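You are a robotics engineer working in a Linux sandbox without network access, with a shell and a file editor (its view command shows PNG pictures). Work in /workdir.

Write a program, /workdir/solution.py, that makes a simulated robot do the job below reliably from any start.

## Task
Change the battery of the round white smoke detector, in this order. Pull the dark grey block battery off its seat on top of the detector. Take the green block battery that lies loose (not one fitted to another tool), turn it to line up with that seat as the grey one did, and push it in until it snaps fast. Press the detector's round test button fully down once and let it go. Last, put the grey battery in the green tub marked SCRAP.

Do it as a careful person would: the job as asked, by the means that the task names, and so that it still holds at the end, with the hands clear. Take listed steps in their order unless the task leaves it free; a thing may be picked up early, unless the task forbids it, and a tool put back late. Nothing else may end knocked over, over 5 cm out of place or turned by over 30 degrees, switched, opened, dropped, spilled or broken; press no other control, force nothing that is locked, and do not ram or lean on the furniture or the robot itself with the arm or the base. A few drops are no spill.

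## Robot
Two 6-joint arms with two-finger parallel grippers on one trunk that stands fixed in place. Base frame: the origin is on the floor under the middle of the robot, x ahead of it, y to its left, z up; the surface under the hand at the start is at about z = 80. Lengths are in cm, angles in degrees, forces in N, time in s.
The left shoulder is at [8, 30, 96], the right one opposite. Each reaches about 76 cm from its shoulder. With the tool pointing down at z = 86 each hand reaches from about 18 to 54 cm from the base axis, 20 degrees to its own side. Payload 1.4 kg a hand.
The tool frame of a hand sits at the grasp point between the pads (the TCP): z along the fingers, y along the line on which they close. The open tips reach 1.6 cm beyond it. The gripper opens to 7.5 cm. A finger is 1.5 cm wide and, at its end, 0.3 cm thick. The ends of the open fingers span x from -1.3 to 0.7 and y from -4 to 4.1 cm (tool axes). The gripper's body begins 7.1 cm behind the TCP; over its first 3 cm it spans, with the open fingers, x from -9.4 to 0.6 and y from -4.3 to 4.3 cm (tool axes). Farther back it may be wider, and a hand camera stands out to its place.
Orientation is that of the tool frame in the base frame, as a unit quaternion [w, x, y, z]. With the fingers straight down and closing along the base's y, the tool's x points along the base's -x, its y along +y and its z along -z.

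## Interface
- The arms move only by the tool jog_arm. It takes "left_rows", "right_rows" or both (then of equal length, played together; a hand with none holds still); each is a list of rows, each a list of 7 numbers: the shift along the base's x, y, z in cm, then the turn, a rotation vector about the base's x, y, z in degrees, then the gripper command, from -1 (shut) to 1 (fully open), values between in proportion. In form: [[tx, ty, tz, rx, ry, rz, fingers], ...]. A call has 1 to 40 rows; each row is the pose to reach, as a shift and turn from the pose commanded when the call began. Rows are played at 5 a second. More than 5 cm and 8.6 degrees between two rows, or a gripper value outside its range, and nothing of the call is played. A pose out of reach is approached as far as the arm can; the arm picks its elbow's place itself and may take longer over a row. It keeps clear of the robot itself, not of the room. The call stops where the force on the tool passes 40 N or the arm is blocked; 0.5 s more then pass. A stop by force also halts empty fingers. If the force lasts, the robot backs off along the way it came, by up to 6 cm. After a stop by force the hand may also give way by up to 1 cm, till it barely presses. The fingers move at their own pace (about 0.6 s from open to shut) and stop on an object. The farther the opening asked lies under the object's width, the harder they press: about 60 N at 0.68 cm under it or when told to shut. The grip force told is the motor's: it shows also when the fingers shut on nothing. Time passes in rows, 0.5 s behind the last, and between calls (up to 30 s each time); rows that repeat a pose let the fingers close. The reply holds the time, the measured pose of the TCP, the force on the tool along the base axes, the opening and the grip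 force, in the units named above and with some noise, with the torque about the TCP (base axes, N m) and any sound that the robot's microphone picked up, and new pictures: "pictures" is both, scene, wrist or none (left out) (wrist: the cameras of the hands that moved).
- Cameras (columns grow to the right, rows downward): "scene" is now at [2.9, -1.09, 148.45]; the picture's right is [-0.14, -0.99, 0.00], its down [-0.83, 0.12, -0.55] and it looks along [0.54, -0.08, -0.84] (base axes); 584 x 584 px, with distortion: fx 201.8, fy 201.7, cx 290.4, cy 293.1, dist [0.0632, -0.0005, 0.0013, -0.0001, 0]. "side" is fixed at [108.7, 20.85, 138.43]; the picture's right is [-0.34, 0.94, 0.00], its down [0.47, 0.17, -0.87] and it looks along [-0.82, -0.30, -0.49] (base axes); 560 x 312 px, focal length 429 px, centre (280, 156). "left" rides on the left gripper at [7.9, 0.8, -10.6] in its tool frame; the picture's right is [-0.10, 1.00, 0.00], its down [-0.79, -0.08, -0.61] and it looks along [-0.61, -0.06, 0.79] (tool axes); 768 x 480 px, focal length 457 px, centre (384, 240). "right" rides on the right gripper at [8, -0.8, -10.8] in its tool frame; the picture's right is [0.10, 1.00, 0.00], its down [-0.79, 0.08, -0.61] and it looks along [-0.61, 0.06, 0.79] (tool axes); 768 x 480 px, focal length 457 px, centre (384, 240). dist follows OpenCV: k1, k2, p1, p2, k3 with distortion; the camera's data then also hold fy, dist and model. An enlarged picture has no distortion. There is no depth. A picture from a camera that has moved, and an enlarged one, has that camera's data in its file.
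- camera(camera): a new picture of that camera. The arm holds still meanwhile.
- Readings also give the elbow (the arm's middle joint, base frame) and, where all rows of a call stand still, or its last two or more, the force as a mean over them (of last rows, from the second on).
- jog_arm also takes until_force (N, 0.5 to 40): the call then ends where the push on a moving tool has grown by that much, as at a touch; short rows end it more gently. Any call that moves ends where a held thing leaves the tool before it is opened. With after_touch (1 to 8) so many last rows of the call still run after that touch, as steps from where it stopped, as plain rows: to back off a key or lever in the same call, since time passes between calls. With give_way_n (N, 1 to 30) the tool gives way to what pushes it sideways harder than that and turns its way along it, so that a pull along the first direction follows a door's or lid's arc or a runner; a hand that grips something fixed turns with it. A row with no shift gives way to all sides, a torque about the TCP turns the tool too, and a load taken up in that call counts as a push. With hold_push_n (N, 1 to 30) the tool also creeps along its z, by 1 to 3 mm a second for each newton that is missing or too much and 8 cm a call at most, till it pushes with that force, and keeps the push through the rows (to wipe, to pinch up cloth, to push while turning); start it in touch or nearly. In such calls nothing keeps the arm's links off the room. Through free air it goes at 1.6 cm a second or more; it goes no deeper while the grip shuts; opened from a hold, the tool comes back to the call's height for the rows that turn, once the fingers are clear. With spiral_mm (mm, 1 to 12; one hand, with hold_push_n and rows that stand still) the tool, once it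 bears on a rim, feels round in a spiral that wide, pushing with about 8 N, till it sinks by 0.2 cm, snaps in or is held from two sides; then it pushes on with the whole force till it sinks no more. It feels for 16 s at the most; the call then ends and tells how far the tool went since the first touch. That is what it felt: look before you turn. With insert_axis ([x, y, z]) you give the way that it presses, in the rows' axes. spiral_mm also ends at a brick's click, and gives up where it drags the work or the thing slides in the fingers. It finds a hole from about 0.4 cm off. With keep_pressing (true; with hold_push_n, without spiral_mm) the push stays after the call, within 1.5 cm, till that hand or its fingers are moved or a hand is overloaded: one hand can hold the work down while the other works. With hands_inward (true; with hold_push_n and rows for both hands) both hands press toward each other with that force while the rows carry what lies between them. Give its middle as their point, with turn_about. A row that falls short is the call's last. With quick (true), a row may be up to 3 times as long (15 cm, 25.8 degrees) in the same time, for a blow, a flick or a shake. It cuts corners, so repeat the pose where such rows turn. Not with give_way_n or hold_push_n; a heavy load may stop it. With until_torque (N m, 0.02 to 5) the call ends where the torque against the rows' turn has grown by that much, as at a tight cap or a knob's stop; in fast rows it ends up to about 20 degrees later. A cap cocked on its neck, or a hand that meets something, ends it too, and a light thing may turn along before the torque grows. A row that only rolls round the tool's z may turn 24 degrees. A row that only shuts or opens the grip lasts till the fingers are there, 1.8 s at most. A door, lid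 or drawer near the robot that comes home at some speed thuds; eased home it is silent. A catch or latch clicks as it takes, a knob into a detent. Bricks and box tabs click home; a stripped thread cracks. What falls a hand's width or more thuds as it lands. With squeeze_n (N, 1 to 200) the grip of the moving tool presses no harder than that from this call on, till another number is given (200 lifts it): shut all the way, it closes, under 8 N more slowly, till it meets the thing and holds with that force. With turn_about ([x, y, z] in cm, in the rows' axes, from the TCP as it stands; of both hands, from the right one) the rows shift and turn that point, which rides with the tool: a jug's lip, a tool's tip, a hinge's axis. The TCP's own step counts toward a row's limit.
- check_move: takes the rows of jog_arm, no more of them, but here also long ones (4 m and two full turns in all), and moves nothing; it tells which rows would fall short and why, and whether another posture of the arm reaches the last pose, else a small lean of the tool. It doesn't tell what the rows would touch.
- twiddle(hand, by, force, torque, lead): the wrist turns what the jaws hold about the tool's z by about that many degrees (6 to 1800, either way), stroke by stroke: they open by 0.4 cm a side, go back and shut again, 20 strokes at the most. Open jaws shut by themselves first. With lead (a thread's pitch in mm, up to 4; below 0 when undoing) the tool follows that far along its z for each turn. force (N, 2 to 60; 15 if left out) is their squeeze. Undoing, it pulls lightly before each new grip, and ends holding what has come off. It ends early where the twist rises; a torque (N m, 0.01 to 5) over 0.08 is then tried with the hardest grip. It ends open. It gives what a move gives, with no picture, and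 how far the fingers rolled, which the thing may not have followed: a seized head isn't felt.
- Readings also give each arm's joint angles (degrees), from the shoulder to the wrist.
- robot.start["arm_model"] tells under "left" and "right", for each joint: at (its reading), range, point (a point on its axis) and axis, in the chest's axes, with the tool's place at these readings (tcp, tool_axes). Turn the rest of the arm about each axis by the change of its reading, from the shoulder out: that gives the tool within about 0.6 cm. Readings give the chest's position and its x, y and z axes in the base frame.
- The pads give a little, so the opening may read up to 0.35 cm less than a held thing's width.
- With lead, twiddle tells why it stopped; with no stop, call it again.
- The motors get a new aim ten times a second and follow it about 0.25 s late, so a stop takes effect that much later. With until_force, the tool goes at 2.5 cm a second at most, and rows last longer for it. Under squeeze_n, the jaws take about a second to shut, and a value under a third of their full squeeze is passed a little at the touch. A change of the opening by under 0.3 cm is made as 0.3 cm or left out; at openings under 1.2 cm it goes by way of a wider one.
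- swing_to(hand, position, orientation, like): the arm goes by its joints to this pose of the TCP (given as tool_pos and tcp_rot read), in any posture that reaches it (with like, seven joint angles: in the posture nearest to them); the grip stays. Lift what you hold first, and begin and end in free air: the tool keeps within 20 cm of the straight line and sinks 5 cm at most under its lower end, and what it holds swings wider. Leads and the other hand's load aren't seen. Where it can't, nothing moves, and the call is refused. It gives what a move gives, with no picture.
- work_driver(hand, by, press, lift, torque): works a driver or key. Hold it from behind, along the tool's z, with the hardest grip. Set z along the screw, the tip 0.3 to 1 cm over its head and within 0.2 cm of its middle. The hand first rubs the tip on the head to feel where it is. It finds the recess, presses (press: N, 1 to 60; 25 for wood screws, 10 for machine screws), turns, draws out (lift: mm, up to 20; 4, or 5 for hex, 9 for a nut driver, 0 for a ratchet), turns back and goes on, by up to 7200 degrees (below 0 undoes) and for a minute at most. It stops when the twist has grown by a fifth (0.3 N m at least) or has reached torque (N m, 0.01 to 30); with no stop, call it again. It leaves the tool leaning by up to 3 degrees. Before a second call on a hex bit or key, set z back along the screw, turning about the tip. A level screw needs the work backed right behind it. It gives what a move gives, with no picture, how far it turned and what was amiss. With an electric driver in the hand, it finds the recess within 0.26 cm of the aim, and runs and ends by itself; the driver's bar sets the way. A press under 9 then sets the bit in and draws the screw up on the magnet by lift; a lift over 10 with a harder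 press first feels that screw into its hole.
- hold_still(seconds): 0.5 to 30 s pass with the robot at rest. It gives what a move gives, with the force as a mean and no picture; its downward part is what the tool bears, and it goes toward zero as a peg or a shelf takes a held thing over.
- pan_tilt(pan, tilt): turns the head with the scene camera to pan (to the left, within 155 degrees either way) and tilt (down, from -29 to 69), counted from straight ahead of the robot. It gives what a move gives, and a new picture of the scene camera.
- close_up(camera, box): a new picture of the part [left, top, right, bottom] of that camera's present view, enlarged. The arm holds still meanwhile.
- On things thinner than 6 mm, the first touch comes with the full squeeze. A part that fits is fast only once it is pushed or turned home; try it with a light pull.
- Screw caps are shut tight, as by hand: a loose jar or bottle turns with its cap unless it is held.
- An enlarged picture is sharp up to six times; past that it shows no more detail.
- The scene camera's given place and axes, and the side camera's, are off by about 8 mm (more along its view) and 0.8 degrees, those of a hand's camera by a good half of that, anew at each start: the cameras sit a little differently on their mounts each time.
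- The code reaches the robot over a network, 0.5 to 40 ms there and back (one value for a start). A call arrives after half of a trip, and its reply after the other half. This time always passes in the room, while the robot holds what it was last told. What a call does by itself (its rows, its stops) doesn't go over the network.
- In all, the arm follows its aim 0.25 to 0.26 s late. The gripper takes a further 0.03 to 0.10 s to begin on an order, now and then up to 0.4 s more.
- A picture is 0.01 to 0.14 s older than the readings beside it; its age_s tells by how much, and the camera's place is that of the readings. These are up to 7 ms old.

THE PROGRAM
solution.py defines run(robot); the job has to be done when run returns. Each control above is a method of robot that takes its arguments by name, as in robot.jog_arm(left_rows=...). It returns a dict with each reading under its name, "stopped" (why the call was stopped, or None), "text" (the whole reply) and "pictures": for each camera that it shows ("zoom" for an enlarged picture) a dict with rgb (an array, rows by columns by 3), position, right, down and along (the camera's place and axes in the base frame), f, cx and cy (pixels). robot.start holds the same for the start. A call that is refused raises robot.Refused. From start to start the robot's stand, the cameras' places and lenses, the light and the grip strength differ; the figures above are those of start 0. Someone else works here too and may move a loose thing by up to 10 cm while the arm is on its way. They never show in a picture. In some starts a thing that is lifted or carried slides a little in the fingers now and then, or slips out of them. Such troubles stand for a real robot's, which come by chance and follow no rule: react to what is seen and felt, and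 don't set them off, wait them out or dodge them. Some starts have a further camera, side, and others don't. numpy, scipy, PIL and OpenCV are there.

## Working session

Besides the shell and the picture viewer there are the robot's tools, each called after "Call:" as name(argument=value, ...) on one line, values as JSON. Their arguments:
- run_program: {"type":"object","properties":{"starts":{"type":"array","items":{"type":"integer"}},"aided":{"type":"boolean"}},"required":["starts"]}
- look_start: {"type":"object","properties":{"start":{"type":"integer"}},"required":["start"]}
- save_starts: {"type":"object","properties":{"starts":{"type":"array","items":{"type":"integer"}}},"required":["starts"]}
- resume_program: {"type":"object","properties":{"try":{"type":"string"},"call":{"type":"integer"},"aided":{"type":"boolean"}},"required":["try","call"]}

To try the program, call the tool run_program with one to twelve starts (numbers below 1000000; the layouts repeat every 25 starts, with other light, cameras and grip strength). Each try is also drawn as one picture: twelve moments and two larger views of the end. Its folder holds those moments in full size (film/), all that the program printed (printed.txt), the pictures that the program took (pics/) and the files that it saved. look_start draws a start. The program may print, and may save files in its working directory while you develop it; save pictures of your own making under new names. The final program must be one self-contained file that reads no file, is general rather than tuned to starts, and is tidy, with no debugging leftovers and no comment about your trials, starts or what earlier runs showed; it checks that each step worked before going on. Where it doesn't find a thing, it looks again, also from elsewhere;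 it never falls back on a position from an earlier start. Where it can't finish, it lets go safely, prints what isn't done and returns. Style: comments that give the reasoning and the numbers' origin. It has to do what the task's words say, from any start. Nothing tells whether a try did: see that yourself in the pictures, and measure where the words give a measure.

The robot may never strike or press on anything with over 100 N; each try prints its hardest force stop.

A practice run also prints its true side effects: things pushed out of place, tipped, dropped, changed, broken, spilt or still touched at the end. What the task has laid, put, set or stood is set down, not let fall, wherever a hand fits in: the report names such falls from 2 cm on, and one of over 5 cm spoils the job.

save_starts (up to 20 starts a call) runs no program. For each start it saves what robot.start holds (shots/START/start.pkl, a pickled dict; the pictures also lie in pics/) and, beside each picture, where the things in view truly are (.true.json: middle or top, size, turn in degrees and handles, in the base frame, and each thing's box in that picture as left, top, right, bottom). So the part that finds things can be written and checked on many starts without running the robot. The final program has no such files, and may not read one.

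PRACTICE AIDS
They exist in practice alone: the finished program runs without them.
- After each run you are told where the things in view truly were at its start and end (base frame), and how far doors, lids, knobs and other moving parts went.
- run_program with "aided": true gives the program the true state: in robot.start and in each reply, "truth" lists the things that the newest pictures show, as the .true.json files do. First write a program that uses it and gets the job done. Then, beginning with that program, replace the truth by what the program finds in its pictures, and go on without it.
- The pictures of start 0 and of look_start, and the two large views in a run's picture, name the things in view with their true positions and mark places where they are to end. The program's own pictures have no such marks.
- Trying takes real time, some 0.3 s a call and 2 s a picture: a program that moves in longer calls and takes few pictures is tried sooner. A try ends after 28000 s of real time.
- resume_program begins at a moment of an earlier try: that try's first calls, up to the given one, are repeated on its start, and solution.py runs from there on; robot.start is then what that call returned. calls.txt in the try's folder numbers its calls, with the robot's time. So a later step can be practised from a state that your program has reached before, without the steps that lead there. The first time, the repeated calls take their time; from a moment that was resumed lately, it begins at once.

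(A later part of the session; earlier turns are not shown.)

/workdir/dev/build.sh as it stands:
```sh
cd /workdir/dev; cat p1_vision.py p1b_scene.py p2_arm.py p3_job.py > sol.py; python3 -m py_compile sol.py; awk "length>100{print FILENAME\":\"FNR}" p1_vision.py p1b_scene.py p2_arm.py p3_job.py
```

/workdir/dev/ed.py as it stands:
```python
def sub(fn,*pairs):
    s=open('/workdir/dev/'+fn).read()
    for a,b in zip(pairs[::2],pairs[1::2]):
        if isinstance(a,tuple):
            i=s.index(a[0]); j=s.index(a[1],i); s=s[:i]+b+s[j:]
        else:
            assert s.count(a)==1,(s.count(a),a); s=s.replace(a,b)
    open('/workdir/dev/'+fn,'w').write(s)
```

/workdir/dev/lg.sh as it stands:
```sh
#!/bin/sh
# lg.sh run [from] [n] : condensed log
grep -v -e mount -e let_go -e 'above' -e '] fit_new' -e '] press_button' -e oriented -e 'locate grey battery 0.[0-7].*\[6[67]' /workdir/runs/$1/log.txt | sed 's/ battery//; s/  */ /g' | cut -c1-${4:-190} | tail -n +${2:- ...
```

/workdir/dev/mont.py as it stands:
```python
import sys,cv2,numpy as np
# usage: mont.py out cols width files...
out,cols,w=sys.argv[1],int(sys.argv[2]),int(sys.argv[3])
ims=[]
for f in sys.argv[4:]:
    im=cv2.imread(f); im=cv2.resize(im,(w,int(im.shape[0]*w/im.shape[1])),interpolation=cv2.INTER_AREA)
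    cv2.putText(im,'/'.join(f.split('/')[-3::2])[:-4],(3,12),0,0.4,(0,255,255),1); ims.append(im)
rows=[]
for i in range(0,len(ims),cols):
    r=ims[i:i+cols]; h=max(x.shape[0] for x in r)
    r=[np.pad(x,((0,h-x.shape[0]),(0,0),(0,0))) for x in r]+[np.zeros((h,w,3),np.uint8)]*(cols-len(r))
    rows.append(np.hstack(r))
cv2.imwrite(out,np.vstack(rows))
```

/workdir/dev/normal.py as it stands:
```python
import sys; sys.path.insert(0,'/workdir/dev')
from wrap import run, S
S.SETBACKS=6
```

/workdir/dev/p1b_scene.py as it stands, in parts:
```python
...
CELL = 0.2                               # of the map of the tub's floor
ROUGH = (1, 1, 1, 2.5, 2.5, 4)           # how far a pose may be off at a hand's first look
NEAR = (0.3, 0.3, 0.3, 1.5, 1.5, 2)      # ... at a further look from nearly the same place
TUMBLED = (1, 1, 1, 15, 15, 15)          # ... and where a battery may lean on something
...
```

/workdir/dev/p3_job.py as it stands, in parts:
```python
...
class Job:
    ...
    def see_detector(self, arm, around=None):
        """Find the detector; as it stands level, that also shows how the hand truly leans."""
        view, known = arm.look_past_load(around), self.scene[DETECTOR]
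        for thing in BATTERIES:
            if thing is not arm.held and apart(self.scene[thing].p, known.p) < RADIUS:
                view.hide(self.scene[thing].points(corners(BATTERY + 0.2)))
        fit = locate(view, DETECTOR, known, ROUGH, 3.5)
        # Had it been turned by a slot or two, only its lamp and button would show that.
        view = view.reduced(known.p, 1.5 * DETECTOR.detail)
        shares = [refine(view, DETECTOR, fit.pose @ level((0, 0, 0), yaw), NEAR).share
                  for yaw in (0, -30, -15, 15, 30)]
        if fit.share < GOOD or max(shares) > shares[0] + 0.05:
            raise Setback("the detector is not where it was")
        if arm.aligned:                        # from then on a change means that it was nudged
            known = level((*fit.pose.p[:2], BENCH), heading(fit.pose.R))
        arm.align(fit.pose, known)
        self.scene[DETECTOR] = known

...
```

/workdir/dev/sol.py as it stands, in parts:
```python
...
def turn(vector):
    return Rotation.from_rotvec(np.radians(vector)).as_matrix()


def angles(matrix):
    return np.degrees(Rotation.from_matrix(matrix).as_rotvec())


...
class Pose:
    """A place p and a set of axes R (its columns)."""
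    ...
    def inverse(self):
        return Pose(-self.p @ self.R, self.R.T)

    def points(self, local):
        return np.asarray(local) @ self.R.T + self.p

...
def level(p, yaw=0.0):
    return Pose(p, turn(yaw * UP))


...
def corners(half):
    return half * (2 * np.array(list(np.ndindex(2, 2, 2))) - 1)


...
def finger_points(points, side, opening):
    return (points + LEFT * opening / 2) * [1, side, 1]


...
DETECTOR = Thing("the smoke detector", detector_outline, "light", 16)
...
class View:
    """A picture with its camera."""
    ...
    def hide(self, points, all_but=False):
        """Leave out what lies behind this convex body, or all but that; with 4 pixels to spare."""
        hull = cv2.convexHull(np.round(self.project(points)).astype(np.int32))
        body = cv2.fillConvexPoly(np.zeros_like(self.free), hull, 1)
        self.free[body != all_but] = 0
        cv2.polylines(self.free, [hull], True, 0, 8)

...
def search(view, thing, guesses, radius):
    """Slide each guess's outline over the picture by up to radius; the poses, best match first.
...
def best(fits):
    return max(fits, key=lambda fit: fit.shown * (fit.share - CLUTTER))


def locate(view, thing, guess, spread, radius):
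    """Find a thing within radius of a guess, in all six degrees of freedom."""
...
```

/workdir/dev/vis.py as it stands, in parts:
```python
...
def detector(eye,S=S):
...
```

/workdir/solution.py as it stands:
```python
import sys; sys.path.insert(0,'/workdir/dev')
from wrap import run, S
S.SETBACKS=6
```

```bash
cd /workdir; python3 dev/stats.py 059; grep -l -E 'reach|FAILED' runs/059_*/log.txt; for s in 59 67; do grep -E 'MISS|heard' runs/059_start$s/log.txt | cut -c1-150; done; sh dev/lg.sh 059_start58 0 300 160 | sed -n '/scrap_old/,$p'
```

```text
059/58 pushes 2 misses 5 clicks 1 [133 t171] END ; 059/59 pushes 1 misses 3 clicks 1 [123 t167] END ; 059/60 pushes 1 misses 3 clicks 1 [117 t149] END ; 059/61 [32 t44] STOPPED stopped in row 3 (left hand): the held thing left the tool; the commanded pose is now the measured one
059/61 [32 t44] >> setback: the grey battery slipped out of the left hand
059/61 [76 t105] STOPPED stopped in row 5 (left hand): the held thing left the tool; the commanded pose is now the measured one
059/61 [76 t105] >> setback: the green battery slipped out of the left hand
059/61 [95 t126] STOPPED stopped in row 5 (left hand): the held thing left the tool; the commanded pose is now the measured one
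059/61 [95 t126] >> setback: the green battery slipped out of the left hand
059/61 pushes 1 misses 3 clicks 1 [168 t217] END ; 059/62 pushes 2 misses 5 clicks 1 [153 t193] END ; 059/63 pushes 1 misses 3 clicks 1 [131 t182] END ; 059/64 pushes 2 misses 5 clicks 1 [141 t182] END ; 059/65 [104 t139] >> setback: the grey battery is not where it was
059/65 pushes 1 misses 3 clicks 1 [142 t189] END ; 059/66 pushes 1 misses 3 clicks 1 [123 t167] END ; 059/67 pushes 1 misses 3 clicks 1 [129 t178] END ; 059/68 [110 t140] >> setback: the grey battery is not where it was
059/68 pushes 2 misses 5 clicks 1 [145 t183] END ; 059/69 pushes 1 misses 3 clicks 1 [125 t167] END ; 
survey       smoke detector 1 n 17 share min 0.85 (059/63) 2nd 0.87 med 0.89 | shown min 1.00 (059/63)
survey       scrap tub      1 n 17 share min 1.00 (059/58) 2nd 1.00 med 1.00 | shown min 1.00 (059/58)
survey       grey battery   1 n 17 share min 0.31 (059/68) 2nd 0.50 med 1.00 | shown min 1.00 (059/68)
survey       green battery  1 n 17 share min 0.95 (059/69) 2nd 0.96 med 1.00 | shown min 1.00 (059/69)
pin_detector smoke detector 1 n 12 share min 0.86 (059/68) 2nd 0.86 med 0.89 | shown min 0.72 (059/68)
pin_detector smoke detector 2 n 12 share min 0.78 (059/63) 2nd 0.79 med 0.84 | shown min 0.65 (059/60)
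pin_detector smoke detector 3 n 12 share min 0.64 (059/64) 2nd 0.75 med 0.78 | shown min 0.75 (059/69)
pin_detector grey battery   1 n 12 share min 0.64 (059/64) 2nd 0.86 med 0.89 | shown min 1.00 (059/64)
take         green battery  1 n 14 share min 1.00 (059/67) 2nd 1.00 med 1.00 | shown min 0.81 (059/67)
take         green battery  2 n 14 share min 1.00 (059/58) 2nd 1.00 med 1.00 | shown min 1.00 (059/58)
push_home    green battery  1 n 12 share min 0.98 (059/58) 2nd 1.00 med 1.00 | shown min 0.42 (059/59)
push_home    smoke detector 1 n 12 share min 0.85 (059/61) 2nd 0.85 med 0.87 | shown min 0.53 (059/62)
push_home    green battery  2 n 12 share min 1.00 (059/64) 2nd 1.00 med 1.00 | shown min 0.42 (059/64)
push_home    smoke detector 2 n 12 share min 0.83 (059/66) 2nd 0.84 med 0.87 | shown min 0.56 (059/66)
push_home    green battery  3 n 32 share min 0.98 (059/65) 2nd 0.98 med 1.00 | shown min 0.43 (059/59)
push_home    smoke detector 3 n 32 share min 0.85 (059/63) 2nd 0.85 med 0.89 | shown min 0.48 (059/62)
press_button smoke detector 1 n 12 share min 0.79 (059/61) 2nd 0.82 med 0.86 | shown min 0.47 (059/62)
take         smoke detector 1 n 16 share min 0.89 (059/66) 2nd 0.91 med 0.92 | shown min 0.86 (059/66)
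take         grey battery   1 n 14 share min 0.00 (059/65) 2nd 0.00 med 1.00 | shown min 0.00 (059/65)
take         grey battery   2 n 12 share min 0.96 (059/64) 2nd 0.98 med 0.99 | shown min 1.00 (059/64)
take         scrap tub      1 n 12 share min 1.00 (059/59) 2nd 1.00 med 1.00 | shown min 0.44 (059/59)
take         scrap tub      2 n 12 share min 1.00 (059/58) 2nd 1.00 med 1.00 | shown min 0.50 (059/58)
move_aside   smoke detector 1 n  1 share min 0.92 (059/61) 2nd 0.92 med 0.92 | shown min 0.90 (059/61)
move_aside   grey battery   1 n  1 share min 0.83 (059/61) 2nd 0.83 med 0.83 | shown min 1.00 (059/61)
move_aside   grey battery   2 n  1 share min 0.75 (059/61) 2nd 0.75 med 0.75 | shown min 1.00 (059/61)
survey       grey battery   2 n  2 share min 0.92 (059/65) 2nd 0.93 med 0.93 | shown min 1.00 (059/65)
[28 t39] heard: pop
[62 t82]   MISS [ 0.04  0.21  1.46 -0.38 -0.23 -0.41] true [-0.1   0.3   1.55] yaw 0.0 tilt 1
[65 t84]   MISS [ 0.01 -0.01  0.78 -0.15  0.01  0.4 ] true [-0.2   0.    0.85] yaw 1.0 tilt 1
[74 t92]   MISS [ 0.17 -0.11  0.4  -0.15 -0.08 -1.52] true [-0.07 -0.1   0.55] yaw -1.0 tilt 1
[75 t96] heard: snap
[90 t120] heard: click
[33 t44] heard: pop
[70 t96]   MISS [ 0.01  0.31  1.51  0.16 -0.72 -1.34] true [0.   0.3  1.55] yaw -2.0 tilt 0
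[73 t98]   MISS [ 0.04 -0.    0.81 -0.04  0.14 -0.14] true [0.   0.   0.85] yaw -1.0 tilt 1
[80 t104]   MISS [ 0.1   0.04  0.12  0.01 -0.01 -0.96] true [0.03 0.1  0.15] yaw -1.0 tilt 1
[81 t108] heard: snap
[94 t126] heard: click
[97 t122] scrap_old []
[97 t122] take ['right', 'the grey', <function Job.scrap_old.<locals>.<lambda> at 0x7f70cdc97f60>]
[97 t122] pick ['right', 'the grey', (1, 1, 22)]
[99 t126] parklag left 0.46
[101 t131] locate smoke detector 0.92/0.90 [50.34 10.92 80.5 ] [ 0.3 -0.4 -0.5] d [ 0. -0.1 0.5 0.3 -0.4 1.3] | true [50.2, 10.0, 81.5] y0.0 t0 o024
[101 t131] align right [-0.16 0.44 -0.69] [ 1. 4.1 -1.9]
[105 t135] locate grey 1.00/0.77 [44.79 0.61 80.62] [-0.6 0.5 -2. ] d [-0.2 -0.3 -0.5 -0.6 0.5 -0.1] | true [44.8, -0.2, 80.8] y0.0 t0 o025
[106 t136] settle r [0.2, 1.5] [44.34 0.6 83.97] err [-0.09 -0.02 -0.09 0.01 0.06 -0.08] F [-3.8, -2.8, 0.2] w 3.96
[107 t136] locate grey 1.00/1.00 [44.77 0.7 80.61] [-0.2 0.4 -2. ] d [-0. 0.1 -0. -0.2 0.4 -0. ] | true [44.8, -0.2, 80.8] y0.0 t0 o026
[107 t136] close_on ['right', 'the grey', (1, 1, 22)]
[109 t139] settle r [0.12] [44.36 0.7 81.69] err [-0.04 -0.01 -0.16 0.01 0.06 -0.04] F [1.9, 2.2, -0.4] w 3.96
[110 t140] fingers r [0.0] [44.36 0.66 81.66] err F [4.0, 3.8, 0.1] w 2.49
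[110 t140] carry ['right', '[ 53.08 -17.34 81.15] [ 0. -0.1 0.2]']
[113 t145] locate scrap tub 1.00/0.45 [ 51.84 -17.63 83.07] [-2. 0.9 -1.3] d [-0.2 -0.3 -0.4 -2. 0.9 -1.5] | true [52.0, -18.0, 83.5] y-90.0 t0 o027
[113 t145] align right [-0.3 0.13 -0.25] [ 3. 3.2 -1.8]
[113 t145] free_floor [ 3.3 -0.1 -0. ]
[118 t152] settle r [0.15] [ 54.69 -17.81 84.26] err [-0.03 -0.01 -0.17 -0.02 0.27 -0.01] F [3.7, 2.2, -0.8] w 2.49
[126 t159] touch_down r [] [ 54.77 -17.78 82.13] err [ 0.05 0.02 -0.1 -0.04 -0.2 -0.02] F [-0.1, 0.7, 5.3] w 2.49
[126 t159] release ['right']
[128 t162] fingers r [3.89] [ 54.82 -17.76 82.22] err F [1.7, 1.0, 1.8] w 3.9
[132 t167] locate scrap tub 1.00/0.50 [ 51.88 -17.35 83.37] [-0.1 0.2 -0.2] d [ 0. 0.3 -0.1 -0.1 0.2 1.1] | true [52.1, -17.8, 83.5] y-90.0 t0 o028
[132 t167] align right [-0.34 0.12 -0.12] [ 3.1 2.9 -1.8]
[132 t167] >> done: put the grey in the tub
[133 t171] parklag right 0.33
[133 t171] END real 502 {'pan_tilt': 5, 'npan_tilt': 1, 'jog_arm': 415, 'njog_arm': 103, 'close_up': 34, 'nclose_up': 15, 'camera': 29, 'ncamera': 14}
```

```bash
cd /workdir; sh dev/lg.sh 059_start61 0 300 150 | sed -n '/close_on/,/push_home/p' | grep -v -E 'align|parklag|elbow' | head -70; echo; sh dev/lg.sh 059_start64 0 60 170 | sed -n '/pull_off/,/pop/p'
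```

```text
[25 t35] close_on ['left', 'the grey', (1, 1, 25)]
[28 t39] settle l [0.12] [50.52 6.9 84.96] err [-0.03 -0.03 -0.17 0.1 0.08 0.11] F [-0.2, 0.8, -1.1] w 4.0
[29 t41] fingers l [0.0] [50.56 6.83 84.98] err F [3.9, -4.1, 0.0] w 2.52
[30 t42] push l [-4] [50.55 6.74 85.05] err [-0.01 -0.09 0.07 0. 0. 0. ] F [1.1, -1.1, -2.2] w 2.52
[31 t43] push l [-6] [50.59 6.77 85.08] err [ 0.03 -0.06 0.1 -0. -0.11 0. ] F [-2.1, 0.4, -4.7] w 2.52
[32 t44] heard: pop
[32 t44] STOPPED stopped in row 3 (left hand): the held thing left the tool; the commanded pose is now the measured one
[32 t44] >> setback: the grey slipped out of the left hand
[33 t46] survey []
[41 t55] move_aside ['the grey']
[41 t55] pick ['left', 'the grey', (1, 1, 22)]
[44 t62] locate smoke detector 0.92/0.90 [50.85 4.75 80.03] [ 0. -0.1 1. ] d [ 0. -0.8 0. 0. -0.1 0.7] | true [50.0, 5.0, 81.5] y0.0 t0 o013
[46 t66] locate grey 0.83/1.00 [52.81 6.85 83.75] [-0. 1. -0.] d [ 0.2 0.4 -0.1 -0. 1. -0.2] | true [51.9, 6.0, 83.8] y0.0 t0 o014
[46 t66] locate grey 0.83/1.00 [52.79 6.85 83.75] [-0.1 2. -0. ] d [ 0.2 0.4 -0.1 -0.1 2. -0.2] | true [51.9, 6.0, 83.8] y0.0 t0 o015
[46 t66] locate grey 0.56/1.00 [52.21 6.78 84.91] [64. 0.3 -0.3] d [ -0.4 0.3 1.1 -26. 0.4 -0.1] | true [51.9, 6.0, 83.8] y0.0 t0 o016
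[46 t66] locate grey 0.58/1.00 [52.33 6.94 83.34] [ 1.8 80.1 4.5] d [-0.3 0.5 -0.5 4.1 -9.8 1.6] | true [51.9, 6.0, 83.8] y0.0 t0 o017
[47 t67] settle l [0.2, 1.5] [52.43 6.89 86.97] err [-0. 0.04 -0.21 0.09 0.34 -0.1 ] F [-0.7, 0.8, 1.1] w 4.0
[48 t67] locate grey 0.75/1.00 [52.83 6.8 83.71] [-0.3 0.9 -0.3] d [ 0. -0. -0. -0.3 0.9 -0.2] | true [51.9, 6.0, 83.8] y0.0 t0 o018
[48 t67] locate grey 0.82/1.00 [52.81 6.8 83.73] [-0.6 1.2 -0.4] d [ 0. -0. -0. -0.6 1.2 -0.4] | true [51.9, 6.0, 83.8] y0.0 t0 o019
[48 t67] locate grey 0.61/1.00 [53.69 6.79 83.12] [91.3 1.5 -1.8] d [ 0.9 -0.1 -0.6 1.3 2.1 -0.2] | true [51.9, 6.0, 83.8] y0.0 t0 o020
[48 t67] locate grey 0.58/1.00 [52.76 6.96 83.35] [ 1.7 84.8 7.1] d [-0. 0.1 -0.4 5.7 -5.1 3.5] | true [51.9, 6.0, 83.8] y0.0 t0 o021
[48 t67] close_on ['left', 'the grey', (1, 1, 22)]
[52 t72] settle l [0.12] [52.42 6.85 85.15] err [-0.04 0.04 0.21 -0.11 -0.13 -0.02] F [-5.0, 2.2, -0.5] w 4.0
[53 t74] fingers l [0.0] [52.44 6.86 85.16] err F [-5.0, 0.9, -0.6] w 2.49
[53 t74] carry ['left', '[45.84 -4.49 80.85] [0. 0. 0.1]']
[59 t83] settle l [0.15] [45.45 -4.36 84.39] err [ 0.02 0.12 -0.1 0.24 0.13 0.23] F [-3.5, 4.0, -0.4] w 2.46
[62 t86] touch_down l [] [45.59 -4.54 83.6 ] err [ 0.16 -0.06 1.31 0.06 -0.59 -0.05] F [3.2, -3.6, 3.8] w 2.46
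[62 t86] release ['left']
[64 t88] fingers l [3.86] [45.65 -4.44 83.64] err F [-4.3, 3.2, -0.3] w 3.86
[65 t90] >> done: pull off the grey
[65 t90] take ['left', 'the green', <bound method Job.way_to_fit of <sol.Job object at 0x7f6062fb5e80>>]
[65 t90] pick ['left', 'the green', (1, 1, 22)]
[69 t97] locate green 1.00/1.00 [51.1 18.9 80.51] [ 0.5 -1.8 -0.2] d [ 0.3 0.6 -0.3 0.5 -1.8 -0.4] | true [50.0, 18.0, 80.8] y0.0 t0 o022
[71 t100] settle l [0.2, 1.5] [50.68 18.9 83.95] err [-0.05 -0.01 0.01 0.23 0.23 -0.06] F [-4.3, 1.0, -1.0] w 3.86
[72 t100] locate green 1.00/1.00 [51.12 19.07 80.64] [ 0.3 -1.1 0.2] d [ 0. 0.2 0.1 0.3 -1.1 0.3] | true [50.0, 18.0, 80.8] y0.0 t0 o023
[72 t100] close_on ['left', 'the green', (1, 1, 22)]
[74 t102] settle l [0.12] [50.7 19.06 81.75] err [-0.05 -0.02 -0.12 0.12 -0.03 0.17] F [1.0, -0.4, 1.3] w 3.86
[75 t104] fingers l [0.0] [50.7 19.04 81.74] err F [1.0, -0.4, 1.6] w 2.52
[75 t104] carry ['left', '[50.81 7.51 83.95] [ 0. -0. 0.3]']
[76 t105] STOPPED stopped in row 5 (left hand): the held thing left the tool; the commanded pose is now the measured one
[76 t105] >> setback: the green slipped out of the left hand
[76 t105] survey []
[83 t109] take ['left', 'the green', <bound method Job.way_to_fit of <sol.Job object at 0x7f6062fb5e80>>]
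[83 t109] pick ['left', 'the green', (1, 1, 22)]
[85 t114] locate smoke detector 0.93/0.97 [50.75 5.5 80.02] [-0. 0. 0.4] d [-0. -0. 0. -0. 0. -0.1] | true [50.0, 5.0, 81.5] y0.0 t0 o028
[89 t119] locate green 1.00/1.00 [51.18 19.54 80.46] [ 0.5 -2. 15.1] d [ 0.4 0.8 -0.4 0.7 -1.9 0. ] | true [50.0, 18.4, 80.8] y15.0 t0 o029
[90 t120] settle l [0.2, 1.5] [50.89 19.39 83.93] err [ 0.06 -0.06 0.04 -0.02 0.04 -0.25] F [-1.5, -0.5, 0.7] w 3.97
[91 t120] locate green 1.00/1.00 [51.15 19.57 80.47] [ 0.5 -1.4 15.2] d [-0. 0. 0. 0.6 -1.4 0.1] | true [50.0, 18.4, 80.8] y15.0 t0 o030
[91 t120] close_on ['left', 'the green', (1, 1, 22)]
[93 t123] settle l [0.12] [50.69 19.45 81.62] err [-0.1 -0.03 -0.07 0.02 0.27 -0.05] F [-4.3, 1.4, 0.2] w 3.97
[94 t124] fingers l [0.0] [50.72 19.42 81.64] err F [-3.8, 1.3, 0.0] w 2.49
[94 t124] carry ['left', '[50.77 7.54 83.95] [ 0. -0. 0.5]']
[95 t126] STOPPED stopped in row 5 (left hand): the held thing left the tool; the commanded pose is now the measured one
[95 t126] >> setback: the green slipped out of the left hand
[95 t126] survey []
[102 t130] take ['left', 'the green', <bound method Job.way_to_fit of <sol.Job object at 0x7f6062fb5e80>>]
[102 t130] pick ['left', 'the green', (1, 1, 22)]
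[104 t135] locate smoke detector 0.93/0.98 [50.83 5.57 79.95] [ 0.1 -0.1 0.7] d [ 0. 0. -0. 0.1 -0.1 0.2] | true [50.0, 5.0, 81.5] y0.0 t0 o035
[107 t139] locate green 1.00/1.00 [50.75 19.7 80.47] [ 0.5 -1.9 15.3] d [ 0.4 0.9 -0.4 0.8 -1.8 0.1] | true [49.6, 18.5, 80.8] y15.0 t0 o036
[108 t140] settle l [0.2, 1.5] [50.43 19.51 83.81] err [ 0.04 -0.09 -0.09 0.14 -0.2 -0.09] F [-4.7, 1.1, 0.5] w 4.0
[109 t140] locate green 1.00/1.00 [50.69 19.66 80.49] [ 0.5 -1.3 15.2] d [-0.1 -0. 0. 0.7 -1.2 -0.1] | true [49.6, 18.5, 80.8] y15.0 t0 o037
[109 t140] close_on ['left', 'the green', (1, 1, 22)]
[110 t142] settle l [0.12] [50.35 19.56 81.69] err [ 0.02 -0.01 -0.03 0.22 0.04 0.05] F [0.4, 0.1, 2.6] w 4.0
[111 t143] fingers l [0.0] [50.34 19.79 81.65] err F [1.0, -0.6, 3.3] w 2.52
[111 t143] carry ['left', '[50.77 7.54 83.95] [ 0. -0. 0.5]']
[113 t146] push_home ['left']
[147 t189] close_on ['right', 'the grey', (1, 1, 22)]
[148 t191] settle r [0.12] [46.25 -4.51 81.97] err [ 0.03 0. -0.02 0. 0.08 0.17] F [-0.9, 1.0, 1.9] w 3.97
[149 t192] fingers r [0.0] [46.27 -4.49 81.92] err F [0.5, 1.8, 2.6] w 2.52
[149 t192] carry ['right', '[ 53.87 -22.04 81.15] [ 0. -0.1 0.2]']

[10 t7] pull_off ['the grey']
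[10 t7] pin_detector []
[12 t16] locate smoke detector 0.89/0.90 [44.73 3.61 78.22] [-3.1 4.4 1.8] d [ 2.8 -1.8 -1.8 -3.1 4.4 2.2] | true [45.0, 5.0, 81.5] y0.0 t0 o005
[12 t16] align right [-3.74 1.7 0.75] [ 3.1 -4.4 -2.2]
[15 t21] locate smoke detector 0.83/0.74 [41.84 6.26 80.15] [ 2.2 -0.4 0.4] d [-0.1 0.8 0.1 2.2 -0.5 0.9] | true [45.0, 5.0, 81.5] y0.0 t0 o006
[15 t21] align right [-3.69 1.94 0.71] [ 0.8 -4. -2.2]
[16 t22] settle r [0.15] [38.1 4.69 84.94] err [-0.11 0.02 -0.07 -0.3 0.48 0.1 ] F [-1.5, -1.5, 2.7] w 0.0
[19 t25] touch_down r [] [38.52 5.09 84.39] err [ 0.31 0.42 0.08 1.28 -1.1 0.45] F [0.7, 0.8, 2.8] w 0.0
[20 t28] push r [14.0] [38.45 4.92 84.04] err [-0.07 -0.17 -0.35 -0.73 0.21 -0.46] F [1.3, 0.8, 13.2] w 0.0
[22 t31] locate smoke detector 0.64/0.82 [43.85 6.62 79.07] [ 1.1 1. -5. ] d [ 2. 0.4 -0.9 1. 1.1 -5.4] | true [45.0, 5.1, 81.5] y0.0 t0 o007
[22 t31] align left [-2.34 -1.2 0.7 ] [-1. -1.1 5.4]
[23 t34] settle l [0.2, 1.5] [41.33 8.14 87.49] err [-0.16 -0.01 0.22 0.26 0.04 0.17] F [-3.0, 0.8, 0.6] w 4.0
[24 t34] locate grey 0.64/1.00 [42.16 7.44 83.95] [0.2 0.8 2.4] d [ 0.2 -0.7 0.1 0.1 0.8 2. ] | true [45.1, 7.1, 83.9] y0.0 t0 o008
[24 t34] locate grey 0.99/1.00 [43.11 7.32 83.43] [2.5 3.4 2.9] d [ 1.2 -0.8 -0.4 2.5 3.4 2.5] | true [45.1, 7.1, 83.9] y0.0 t0 o009
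[24 t34] locate grey 0.75/1.00 [40.89 7.34 84.58] [91.7 8.9 -7.8] d [-1. -0.8 0.7 2. 10.6 0.3] | true [45.1, 7.1, 83.9] y0.0 t0 o010
[24 t34] locate grey 0.70/0.95 [42.04 7.13 83.89] [-1.3 68.7 -5.3] d [ 0.1 -1. 0. -4.3 -21.3 -3.1] | true [45.1, 7.1, 83.9] y0.0 t0 o011
[24 t34] close_on ['left', 'the grey', (1, 1, 25)]
[26 t37] settle l [0.12] [42.76 7.29 84.59] err [ 0.07 -0.02 -0.07 0.08 -0.03 0.03] F [-3.6, 2.2, 0.1] w 4.0
[27 t38] fingers l [0.0] [42.8 7.22 84.62] err F [-4.3, 1.5, -0.2] w 2.54
[28 t40] push l [-4] [42.81 7.19 84.65] err [ 0.01 -0.03 0.03 -0.14 -0.11 0.09] F [4.7, -4.1, -4.3] w 2.54
[29 t41] push l [-6] [42.79 7.09 84.65] err [-0.01 -0.13 0.03 -0.11 -0.11 -0.02] F [-0.3, 0.3, -5.2] w 2.54
[30 t42] push l [-8] [42.76 6.99 84.69] err [-0.04 -0.23 0.07 -0.21 -0.24 -0.16] F [0.8, 0.7, -9.5] w 2.54
[31 t43] heard: pop
```

```bash
cd /workdir; python3 dev/mont.py view/a.jpg 2 768 runs/059_start64/o007.jpg runs/059_start64/o008.jpg runs/059_start64/o009.jpg runs/059_start64/o005.jpg; sh dev/lg.sh 059_start64 0 10 170; sh dev/lg.sh 059_start64 30 100 170 | grep -E 'locate|align|MISS|heard'; cat dev/dbg.py; ls runs/059_start64/pics | head -30
```

```text
[1 t1] survey []
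[3 t4] parklag left 0.48
[5 t7] parklag right 0.25
[10 t7] pull_off ['the grey']
[10 t7] pin_detector []
[12 t16] locate smoke detector 0.89/0.90 [44.73 3.61 78.22] [-3.1 4.4 1.8] d [ 2.8 -1.8 -1.8 -3.1 4.4 2.2] | true [45.0, 5.0, 81.5] y0.0 t0 o005
[12 t16] align right [-3.74 1.7 0.75] [ 3.1 -4.4 -2.2]
[15 t21] locate smoke detector 0.83/0.74 [41.84 6.26 80.15] [ 2.2 -0.4 0.4] d [-0.1 0.8 0.1 2.2 -0.5 0.9] | true [45.0, 5.0, 81.5] y0.0 t0 o006
[15 t21] align right [-3.69 1.94 0.71] [ 0.8 -4. -2.2]
[16 t22] settle r [0.15] [38.1 4.69 84.94] err [-0.11 0.02 -0.07 -0.3 0.48 0.1 ] F [-1.5, -1.5, 2.7] w 0.0
[59 t78] locate green 1.00/1.00 [42.68 17.65 80.3 ] [0.9 2.6 3.3] d [ 0.6 -0.5 -0.6 0.9 2.6 3.7] | true [45.0, 18.0, 80.8] y0.0 t0 o012
[61 t80] locate green 1.00/1.00 [42.83 17.42 80.38] [0.4 2.6 2.9] d [ 0.2 -0.2 0.1 0.3 2.6 -0.4] | true [45.0, 18.0, 80.8] y0.0 t0 o013
[66 t86] locate green 1.00/0.43 [0.01 0. 1.19] [ 0.4 -154.2 1.1] d [-0.1 0. -0.1 -0.7 3.6 0.4] | true [43.8, 8.5, 85.7] y-2.0 t1 o014
[67 t86] locate smoke detector 0.96/0.69 [42.81 5.28 79.6 ] [2.1 4.3 2.7] d [ 1. -1. -0.4 2.1 4.3 2.3] | true [45.1, 5.1, 81.5] y0.0 t0 o015
[67 t86] align left [-2.86 -0.96 0.87] [-3.3 -5.3 5.5]
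[67 t86] MISS [-1.3 1.31 1.7 -1.21 -0.8 -2.36] true [-1.3 1.4 1.75] yaw -2.0 tilt 1
[70 t90] locate green 1.00/0.42 [ 0.04 -0.02 1.16] [ 0.6 -154.1 1.5] d [ 0. -0. -0. -0.3 0.1 0.2] | true [45.1, 7.3, 84.7] y0.0 t1 o016
[71 t90] locate smoke detector 0.92/0.63 [42.68 5.25 80.11] [0.1 0.1 2.8] d [-0.1 -0. 0.1 0.1 0.1 0. ] | true [45.1, 5.1, 81.5] y0.0 t0 o017
[71 t90] align left [-2.86 -0.96 0.75] [-3.4 -5.3 5.5]
[71 t90] MISS [ 0.06 0.1 0.68 0.35 0.34 -0.16] true [0. 0.2 0.75] yaw 0.0 tilt 1
[78 t97] locate green 1.00/0.44 [ 0.02 -0. 1.17] [ 0.4 -154.2 1.4] d [-0. 0. 0. 0. -0.1 -0.1] | true [44.9, 6.9, 84.2] y0.0 t1 o018
[79 t97] locate smoke detector 0.91/0.64 [42.74 5.36 79.95] [0.1 0. 2.9] d [ 0.1 0.1 -0. 0.1 0. 0.1] | true [45.1, 5.1, 81.5] y0.0 t0 o019
[79 t97] align left [-2.87 -0.95 0.8 ] [-3.4 -5.4 5.5]
[79 t97] MISS [-0.06 -0.21 0.16 -0.5 -0.3 -0.03] true [-0.2 -0.2 0.25] yaw 0.0 tilt 1
[85 t107] locate green 1.00/0.45 [0.01 0.01 1.19] [ 0. -154.8 1.7] d [-0. 0. 0. -0.2 -0.6 -0.2] | true [45.0, 7.0, 84.9] y0.0 t0 o020
[86 t107] locate smoke detector 0.89/0.61 [42.82 5.51 80.01] [-0. -0. 3.1] d [ 0.1 0.1 0. -0. -0. 0.2] | true [45.1, 5.1, 81.5] y0.0 t0 o021
[86 t107] align left [-2.86 -0.95 0.78] [-3.4 -5.3 5.5]
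[86 t107] MISS [-0. -0.18 0.82 0.13 -0.68 0.1 ] true [-0.1 -0.1 0.95] yaw 0.0 tilt 0
[94 t115] locate green 1.00/0.45 [-0.01 0.03 1.16] [ -0.3 -154.8 1.8] d [-0. 0. -0. -0.1 0. -0.2] | true [45.0, 7.3, 84.1] y0.0 t1 o022
[95 t115] locate smoke detector 0.91/0.63 [42.68 5.51 80.01] [-0. -0. 3.6] d [-0.1 0. 0. -0. -0. 0.5] | true [45.0, 5.3, 81.5] y0.0 t0 o023
[95 t115] align left [-2.86 -0.95 0.78] [-3.4 -5.3 5.5]
[95 t115] MISS [ 0.13 -0.02 0.05 -0.04 -0.2 -0.31] true [0. 0. 0.15] yaw 0.0 tilt 1
[96 t118] heard: snap
[101 t125] locate smoke detector 0.93/0.55 [42.71 5.5 80.01] [-0.1 0.1 3.7] d [ 0. -0. 0. -0.1 0.1 0.1] | true [45.1, 5.3, 81.5] y1.0 t0 o024
[101 t125] align left [-2.87 -0.97 0.77] [-3.3 -5.4 5.5]
[102 t125] locate green 1.00/1.00 [42.75 7.5 83.82] [ 0.3 -1.1 3.6] d [ 0.2 0. -0.1 0.3 -1.1 -0.1] | true [45.0, 7.3, 83.9] y0.0 t0 o025
[105 t128] locate smoke detector 0.82/0.57 [42.61 5.86 80.15] [ 0.6 -0.3 3.3] d [-0.1 0.4 0.2 0.6 -0.3 -0.3] | true [45.1, 5.3, 81.5] y1.0 t0 o026
[105 t128] align left [-2.82 -0.87 0.66] [-3.8 -5.1 5.5]
[109 t135] heard: click
[115 t146] locate smoke detector 0.92/0.92 [41.78 5.76 79.81] [-1.8 0.7 0.1] d [-0.8 -0.1 -0.2 -1.8 0.7 -3.2] | true [45.1, 5.3, 81.5] y1.0 t0 o027
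[115 t146] align right [-2.74 1.31 0.68] [ 2.8 -4.6 1. ]
[118 t152] locate grey 0.95/1.00 [36.55 -4.07 81.45] [-0.4 -1.1 2.5] d [-0.4 -0.2 0.8 -0.4 -1.1 -0.3] | true [38.7, -4.3, 80.8] y0.0 t0 o028
[120 t153] locate grey 0.96/1.00 [36.49 -4.03 81.45] [ 0. -0.7 2.5] d [-0.1 0. 0. 0.1 -0.7 -0. ] | true [38.7, -4.3, 80.8] y0.0 t0 o029
[125 t163] locate scrap tub 1.00/0.45 [ 44.19 -21.72 83.53] [2.4 0.7 2.4] d [0.8 0. 0. 2.4 0.7 2.6] | true [47.0, -23.0, 83.5] y-90.0 t0 o030
[125 t163] align right [-2.86 1.69 0.63] [ 0.4 -5.3 1.1]
[140 t180] locate scrap tub 1.00/0.56 [ 44.16 -21.41 83.95] [0.7 0.4 2.6] d [-0. 0.3 0.4 0.7 0.4 0.2] | true [47.0, -23.0, 83.5] y-90.0 t0 o031
[140 t180] align right [-2.92 1.81 0.2 ] [-0.4 -5.7 1.2]
import cv2, numpy as np, json
def overlay(S,view,items,scale=1):
    im=cv2.resize(view.rgb[:,:,::-1].astype(np.uint8),None,fx=scale,fy=scale,interpolation=cv2.INTER_CUBIC)
    m=cv2.resize(view.free,im.shape[1::-1])==0; im[m]=(im[m]*0.6+[60,0,0]).astype(np.uint8)
    for thing,pose in items:
        P,uv,n,dark=view.outline(thing,pose); ok=view.shows(uv)
        if not ok.any(): continue
        d,g=S.nearest_edges(view,thing.channel,uv[ok],n[ok],dark[ok],3)
        for u,h in zip(uv[ok],(abs(d)<1.5)&(g>S.FAINT)): cv2.circle(im,tuple(int(x) for x in np.round((u+0.5)*scale-0.5)),1,(0,255,0) if h else (0,0,255),-1)
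    return im
000_left.json
000_left.png
000_right.json
000_right.png
000_scene.json
000_scene.png
000_side.json
000_side.png
001_scene.json
001_scene.png
007_zoom.json
007_zoom.png
008_zoom.json
008_zoom.png
009_zoom.json
009_zoom.png
010_zoom.json
010_zoom.png
011_zoom.json
011_zoom.png
014_right.json
014_right.png
017_right.json
017_right.png
026_left.json
026_left.png
029_left.json
029_left.png
071_left.json
071_left.png
```

View /workdir/view/a.jpg

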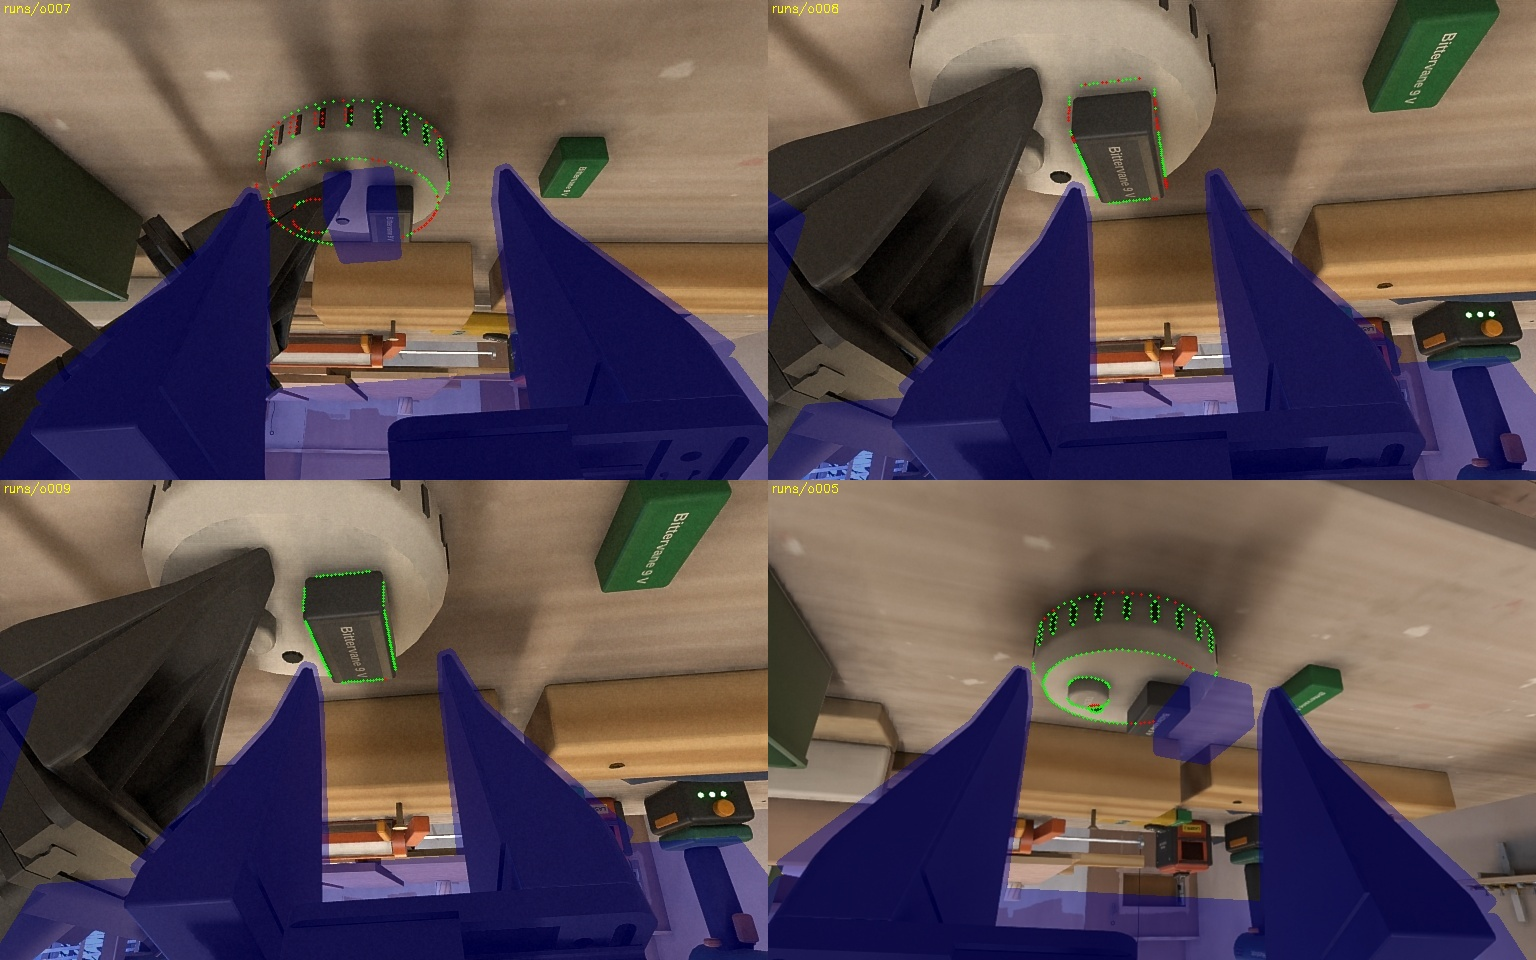

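```bash
cd /workdir; cat runs/059_start64/pics/026_left.json; echo; sed -n 20,32p runs/059_start64/calls.txt | cut -c1-200; nproc; for r in 043 059; do for d in runs/${r}_*; do grep -A1 -m3 -E 'locate smoke' $d/log.txt | grep 'locate smoke' | sed -n '1p;3p' | sed -E 's/.* d (\[[^]]*\]).*/\1/' | tr '\n' ' '; echo $d; done; done
```

```text
{"position": [21.31, 9.17, 95.82], "right": [0.0879, 0.9951, 0.0461], "down": [0.4621, -0.0817, 0.8831], "along": [0.8825, -0.0564, -0.4671], "f": 456.9, "cx": 384.0, "cy": 240.0, "age_s": 0.106}
20 27.5 s jog_arm
21 30.7 s jog_arm
22 30.7 s camera
23 33.8 s jog_arm
24 33.8 s camera
25 36.0 s jog_arm
26 37.0 s jog_arm
27 38.5 s jog_arm
28 39.7 s jog_arm
29 40.7 s jog_arm
30 41.6 s jog_arm
31 42.6 s jog_arm
32 43.7 s jog_arm
2
[-0.3  1.8  1.  -1.  -3.5  1.5] [-0.9  2.  -1.1  2.9  2.   0.2] runs/043_start33
[-0.3 -1.5 -0.4  1.7  1.9 -2.2] [-0.6 -0.7 -1.3 -0.1  4.1 -1.3] runs/043_start37
[-0.2 -1.4 -0.5  0.   1.5  1.6] [ 0.4 -1.1  0.1 -0.3 -0.1  3.5] runs/043_start38
[-0.7 -2.2 -1.2 -2.5  2.4  1.5] [-0.8  0.4 -1.7  4.3  3.2 -3. ] runs/043_start39
[1.6 2.6 0.4 2.3 0.8 0.8] [ 2.4  1.7  0.   2.4 -0.6 -4.7] runs/043_start40
[ 0.3 -2.4 -0.7 -3.   0.5 -3.5] [ 0.3 -1.6  0.8 -2.9 -1.6  2.7] runs/043_start41
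[ 0.5  0.4  0.9  2.9 -2.3 -2.7] [ 0.5  0.8 -0.5  0.5  1.5  0.5] runs/043_start42
[-0.8  2.7  1.4  1.3 -5.5  1.8] [-1.4 -0.8  0.8 -6.8  0.7  0.4] runs/043_start43
[-0.1 -1.5 -0.3 -4.7 -0.4  4.1] [-0.7 -2.9  1.1 -1.  -3.6 -0.8] runs/043_start44
[ 0.2 -1.4 -0.1 -1.9  0.   1.3] [-0.1 -2.2  0.6 -0.8 -2.2 -1.7] runs/043_start45
[ 0.7 -0.7 -0.1  0.8  0.7 -0. ] [ 1.2 -1.1  0.4  0.7 -2.6 -1.6] runs/043_start46
[ 0.6 -0.2  0.3  1.  -0.1 -0.4] [ 0.3 -0.5 -0.6  0.2  2.1 -2.9] runs/043_start47
[ 0.6 -0.2  1.2 -0.8 -4.1  0.5] [-0.4  0.1 -1.5  2.8  3.7 -0.5] runs/059_start58
[ 1.   2.   0.9  0.  -2.3  3. ] [ 1.1  2.1 -0.3  1.9  1.2  3.1] runs/059_start59
[-0.1  2.   1.4  5.8 -0.6  0.6] [-0.2  0.5 -0.6 -1.4  3.4  2.3] runs/059_start60
[-0.7  1.1  1.2  4.5 -2.5 -2.9] [-0.6 -0.9  0.5 -1.9 -0.5 -1.8] runs/059_start61
[-0.4  0.6 -0.3  1.4  2.  -1.8] [-0.1  1.7 -1.  -0.1  1.4 -1.5] runs/059_start62
[-1.  -0.3 -0.7  0.1  3.   2.6] [-0.2 -0.2  0.1 -0.3 -0.3  3.8] runs/059_start63
[ 2.8 -1.8 -1.8 -3.1  4.4  2.2] [ 2.   0.4 -0.9  1.   1.1 -5.4] runs/059_start64
[ 0.2  1.9  0.6  2.8 -0.8  0.9] [ 0.4  0.8 -0.1  1.7 -0.4 -4.4] runs/059_start65
[ 1.  -2.8 -0.7 -2.7  0.6 -3.2] [ 0.9 -2.4  0.6 -3.3 -1.2  1.2] runs/059_start66
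[ 0.2  1.6  0.9  2.7 -1.9 -2.4] [ 0.4  1.7 -0.   0.1 -0.5  0.1] runs/059_start67
[-1.   3.2  1.2  1.5 -3.4  2.7] [-1.1 -0.1  0.7 -5.4 -0.1  2.3] runs/059_start68
[ 0.  -1.5 -0.3 -4.9 -0.2  3.2] [-0.8 -2.6  0.7 -0.7 -1.3 -1.1] runs/059_start69
```

```bash
cd /workdir; cat > dev/t17.py <<'E'
"""first-look robustness"""
import sys,glob,json,re,time; sys.path.insert(0,'/workdir/dev')
import numpy as np, cv2, sol as S, pickle
from PIL import Image
from multiprocessing import Pool
def load(p):
    d=json.load(open(p[:-4]+'.json')); d['rgb']=np.array(Image.open(p).convert('RGB')); return d
def fresh(pic,known,batt):
    v=S.View.of(pic)
    # fingers: nominal mount
    cam=v.camera; left='left' in pic['n']
    R=np.c_[[-0.10 if left else .1,1,0],[-0.79,-0.08 if left else .08,-0.61],[-0.61,-0.06 if left else .06,0.79]]
    tool=cam@S.Pose([7.9,0.8 if left else -.8,-10.6],S.turn(S.angles(R))).inverse()
    for side in(-1,1):
        for part in (S.FINGER[1:],np.r_[S.FINGER[[0,1,5]],S.FINGER_ROOT]): v.hide(tool.points(S.finger_points(part,side,7.5)))
    v.hide(tool.points(S.RACKS))
    if batt: v.hide((known@S.SEAT).points(S.corners(S.BATTERY+.2)))
    return v
def one(a):
    p,det=a; pic=load(p); pic['n']=p; rng=np.random.default_rng(1)
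    known=S.level((det[0],det[1],80))
    fits=[S.locate(fresh(pic,known,0),S.DETECTOR,known+rng.normal(size=6)*[1,1,1,2,2,2],S.ROUGH,3.5) for _ in range(4)]
    t=S.best(fits).pose
    for _ in range(2): tf=S.locate(fresh(pic,t,1),S.DETECTOR,t,S.ROUGH,1); t=tf.pose
    out=[]
    for k in range(8):
        g=t+rng.normal(size=6)*[1.6,1.9,1.3,3,3,3]
        v=fresh(pic,g,1); r=[]
        A=S.locate(v,S.DETECTOR,g,S.ROUGH,3.5)
        B=S.best([A,S.locate(v,S.DETECTOR,A.pose,S.ROUGH,1)])
        C=S.locate(fresh(pic,A.pose,1),S.DETECTOR,A.pose,S.ROUGH,3.5)
        D=S.locate(v,S.DETECTOR,g,(2,2,2,3,3,4),3.5)
        for f in(A,B,C,D):
            e=f.pose-t; r.append((f.share,np.linalg.norm(e[:3]),np.linalg.norm(e[3:])))
        out.append(r)
    return p,tf.share,np.array(out)
if __name__=='__main__':
    jobs=[]
    for d in sorted(glob.glob('/workdir/runs/059_*')+glob.glob('/workdir/runs/043_*')):
        det=re.search(r'smoke detector.*true \[([\d.]+), ([\d.-]+)',open(d+'/log.txt').read()).groups()
        jobs.append((sorted(glob.glob(d+'/pics/*_left.png'))[1],[float(x) for x in det]))
    R=Pool(2).map(one,jobs); pickle.dump(R,open('/tmp/t17.pkl','wb'))
    A=np.concatenate([r[2] for r in R]); print([round(r[1],2) for r in R])
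    for i,n in enumerate('ABCD'):
        bad=(A[:,i,1]>.6)|(A[:,i,2]>3.5); acc=A[:,i,0]>S.GOOD
        print(n,'bad accepted',(bad&acc).sum(),'rejected',(~acc).sum(),'of',len(A),'shares of bad',np.sort(A[bad,i,0]).round(2),'good min',np.sort(A[~bad,i,0])[:4].round(2))
E
cd dev; time OMP_NUM_THREADS=1 python3 t17.py
```

```text
[np.float64(0.71), np.float64(0.82), np.float64(0.88), np.float64(0.8), np.float64(0.78), np.float64(0.91), np.float64(0.78), np.float64(0.81), np.float64(0.92), np.float64(0.86), np.float64(0.84), np.float64(0.86), np.float64(0.78), np.float64(0.76), np.float64(0.83), np.float64(0.81), np.float64(0.77), np.float64(0.84), np.float64(0.82), np.float64(0.77), np.float64(0.9), np.float64(0.76), np.float64(0.78), np.float64(0.9)]
A bad accepted 6 rejected 39 of 192 shares of bad [0.15 0.27 0.29 0.35 0.35 0.4  0.41 0.41 0.41 0.42 0.42 0.43 0.45 0.46
 0.46 0.46 0.47 0.48 0.48 0.48 0.49 0.5  0.5  0.5  0.5  0.5  0.51 0.51
 0.52 0.52 0.53 0.53 0.54 0.54 0.54 0.55 0.55 0.55 0.56 0.58 0.59 0.6
 0.6 ] good min [0.52 0.54 0.61 0.62]
B bad accepted 3 rejected 4 of 192 shares of bad [0.28 0.33 0.36 0.48 0.56 0.59 0.62] good min [0.6 0.7 0.7 0.7]
C bad accepted 0 rejected 3 of 192 shares of bad [0. 0. 0.] good min [0.71 0.71 0.71 0.71]
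D bad accepted 0 rejected 1 of 192 shares of bad [0.32] good min [0.61 0.65 0.66 0.7 ]
real	3m51.583s
user	7m29.420s
sys	0m7.125s
```

```bash
cd /workdir/dev; python3 - <<'E'
import pickle,numpy as np
R=pickle.load(open('/tmp/t17.pkl','rb')); A=np.concatenate([r[2] for r in R])
for i,n in enumerate('ABCD'): print(n,np.percentile(A[:,i,1],[50,90,97]).round(2),np.percentile(A[:,i,2],[50,90,97]).round(2))
E
cat > /tmp/e.py <<'E'
from ed import sub
sub('p1b_scene.py','''ROUGH = (1, 1, 1, 2.5, 2.5, 4)           # how far a pose may be off at a hand's first look
''','''VAGUE = (2, 2, 2, 3, 3, 4)               # how far a pose may be off, from head to hand
ROUGH = (1, 1, 1, 2.5, 2.5, 4)           # ... once that hand's readings have been set right
''')
sub('p3_job.py','''        fit = locate(view, DETECTOR, known, ROUGH, 3.5)
''','''        fit = locate(view, DETECTOR, known, ROUGH if arm.aligned else VAGUE, 3.5)
''')
E
PYTHONPATH=. python3 /tmp/e.py; sh build.sh; cat build.sh
```

```text
A [0.02 2.04 2.63] [0.3  5.36 6.31]
B [0.02 0.06 0.76] [0.18 0.56 3.39]
C [0.   0.01 0.02] [0.01 0.19 0.33]
D [0.02 0.04 0.07] [0.18 0.39 0.75]
cd /workdir/dev; cat p1_vision.py p1b_scene.py p2_arm.py p3_job.py > sol.py; python3 -m py_compile sol.py; awk "length>100{print FILENAME\":\"FNR}" p1_vision.py p1b_scene.py p2_arm.py p3_job.py
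```

```bash
cd /workdir; cp dev/normal.py solution.py
```

```text
(no output)
```

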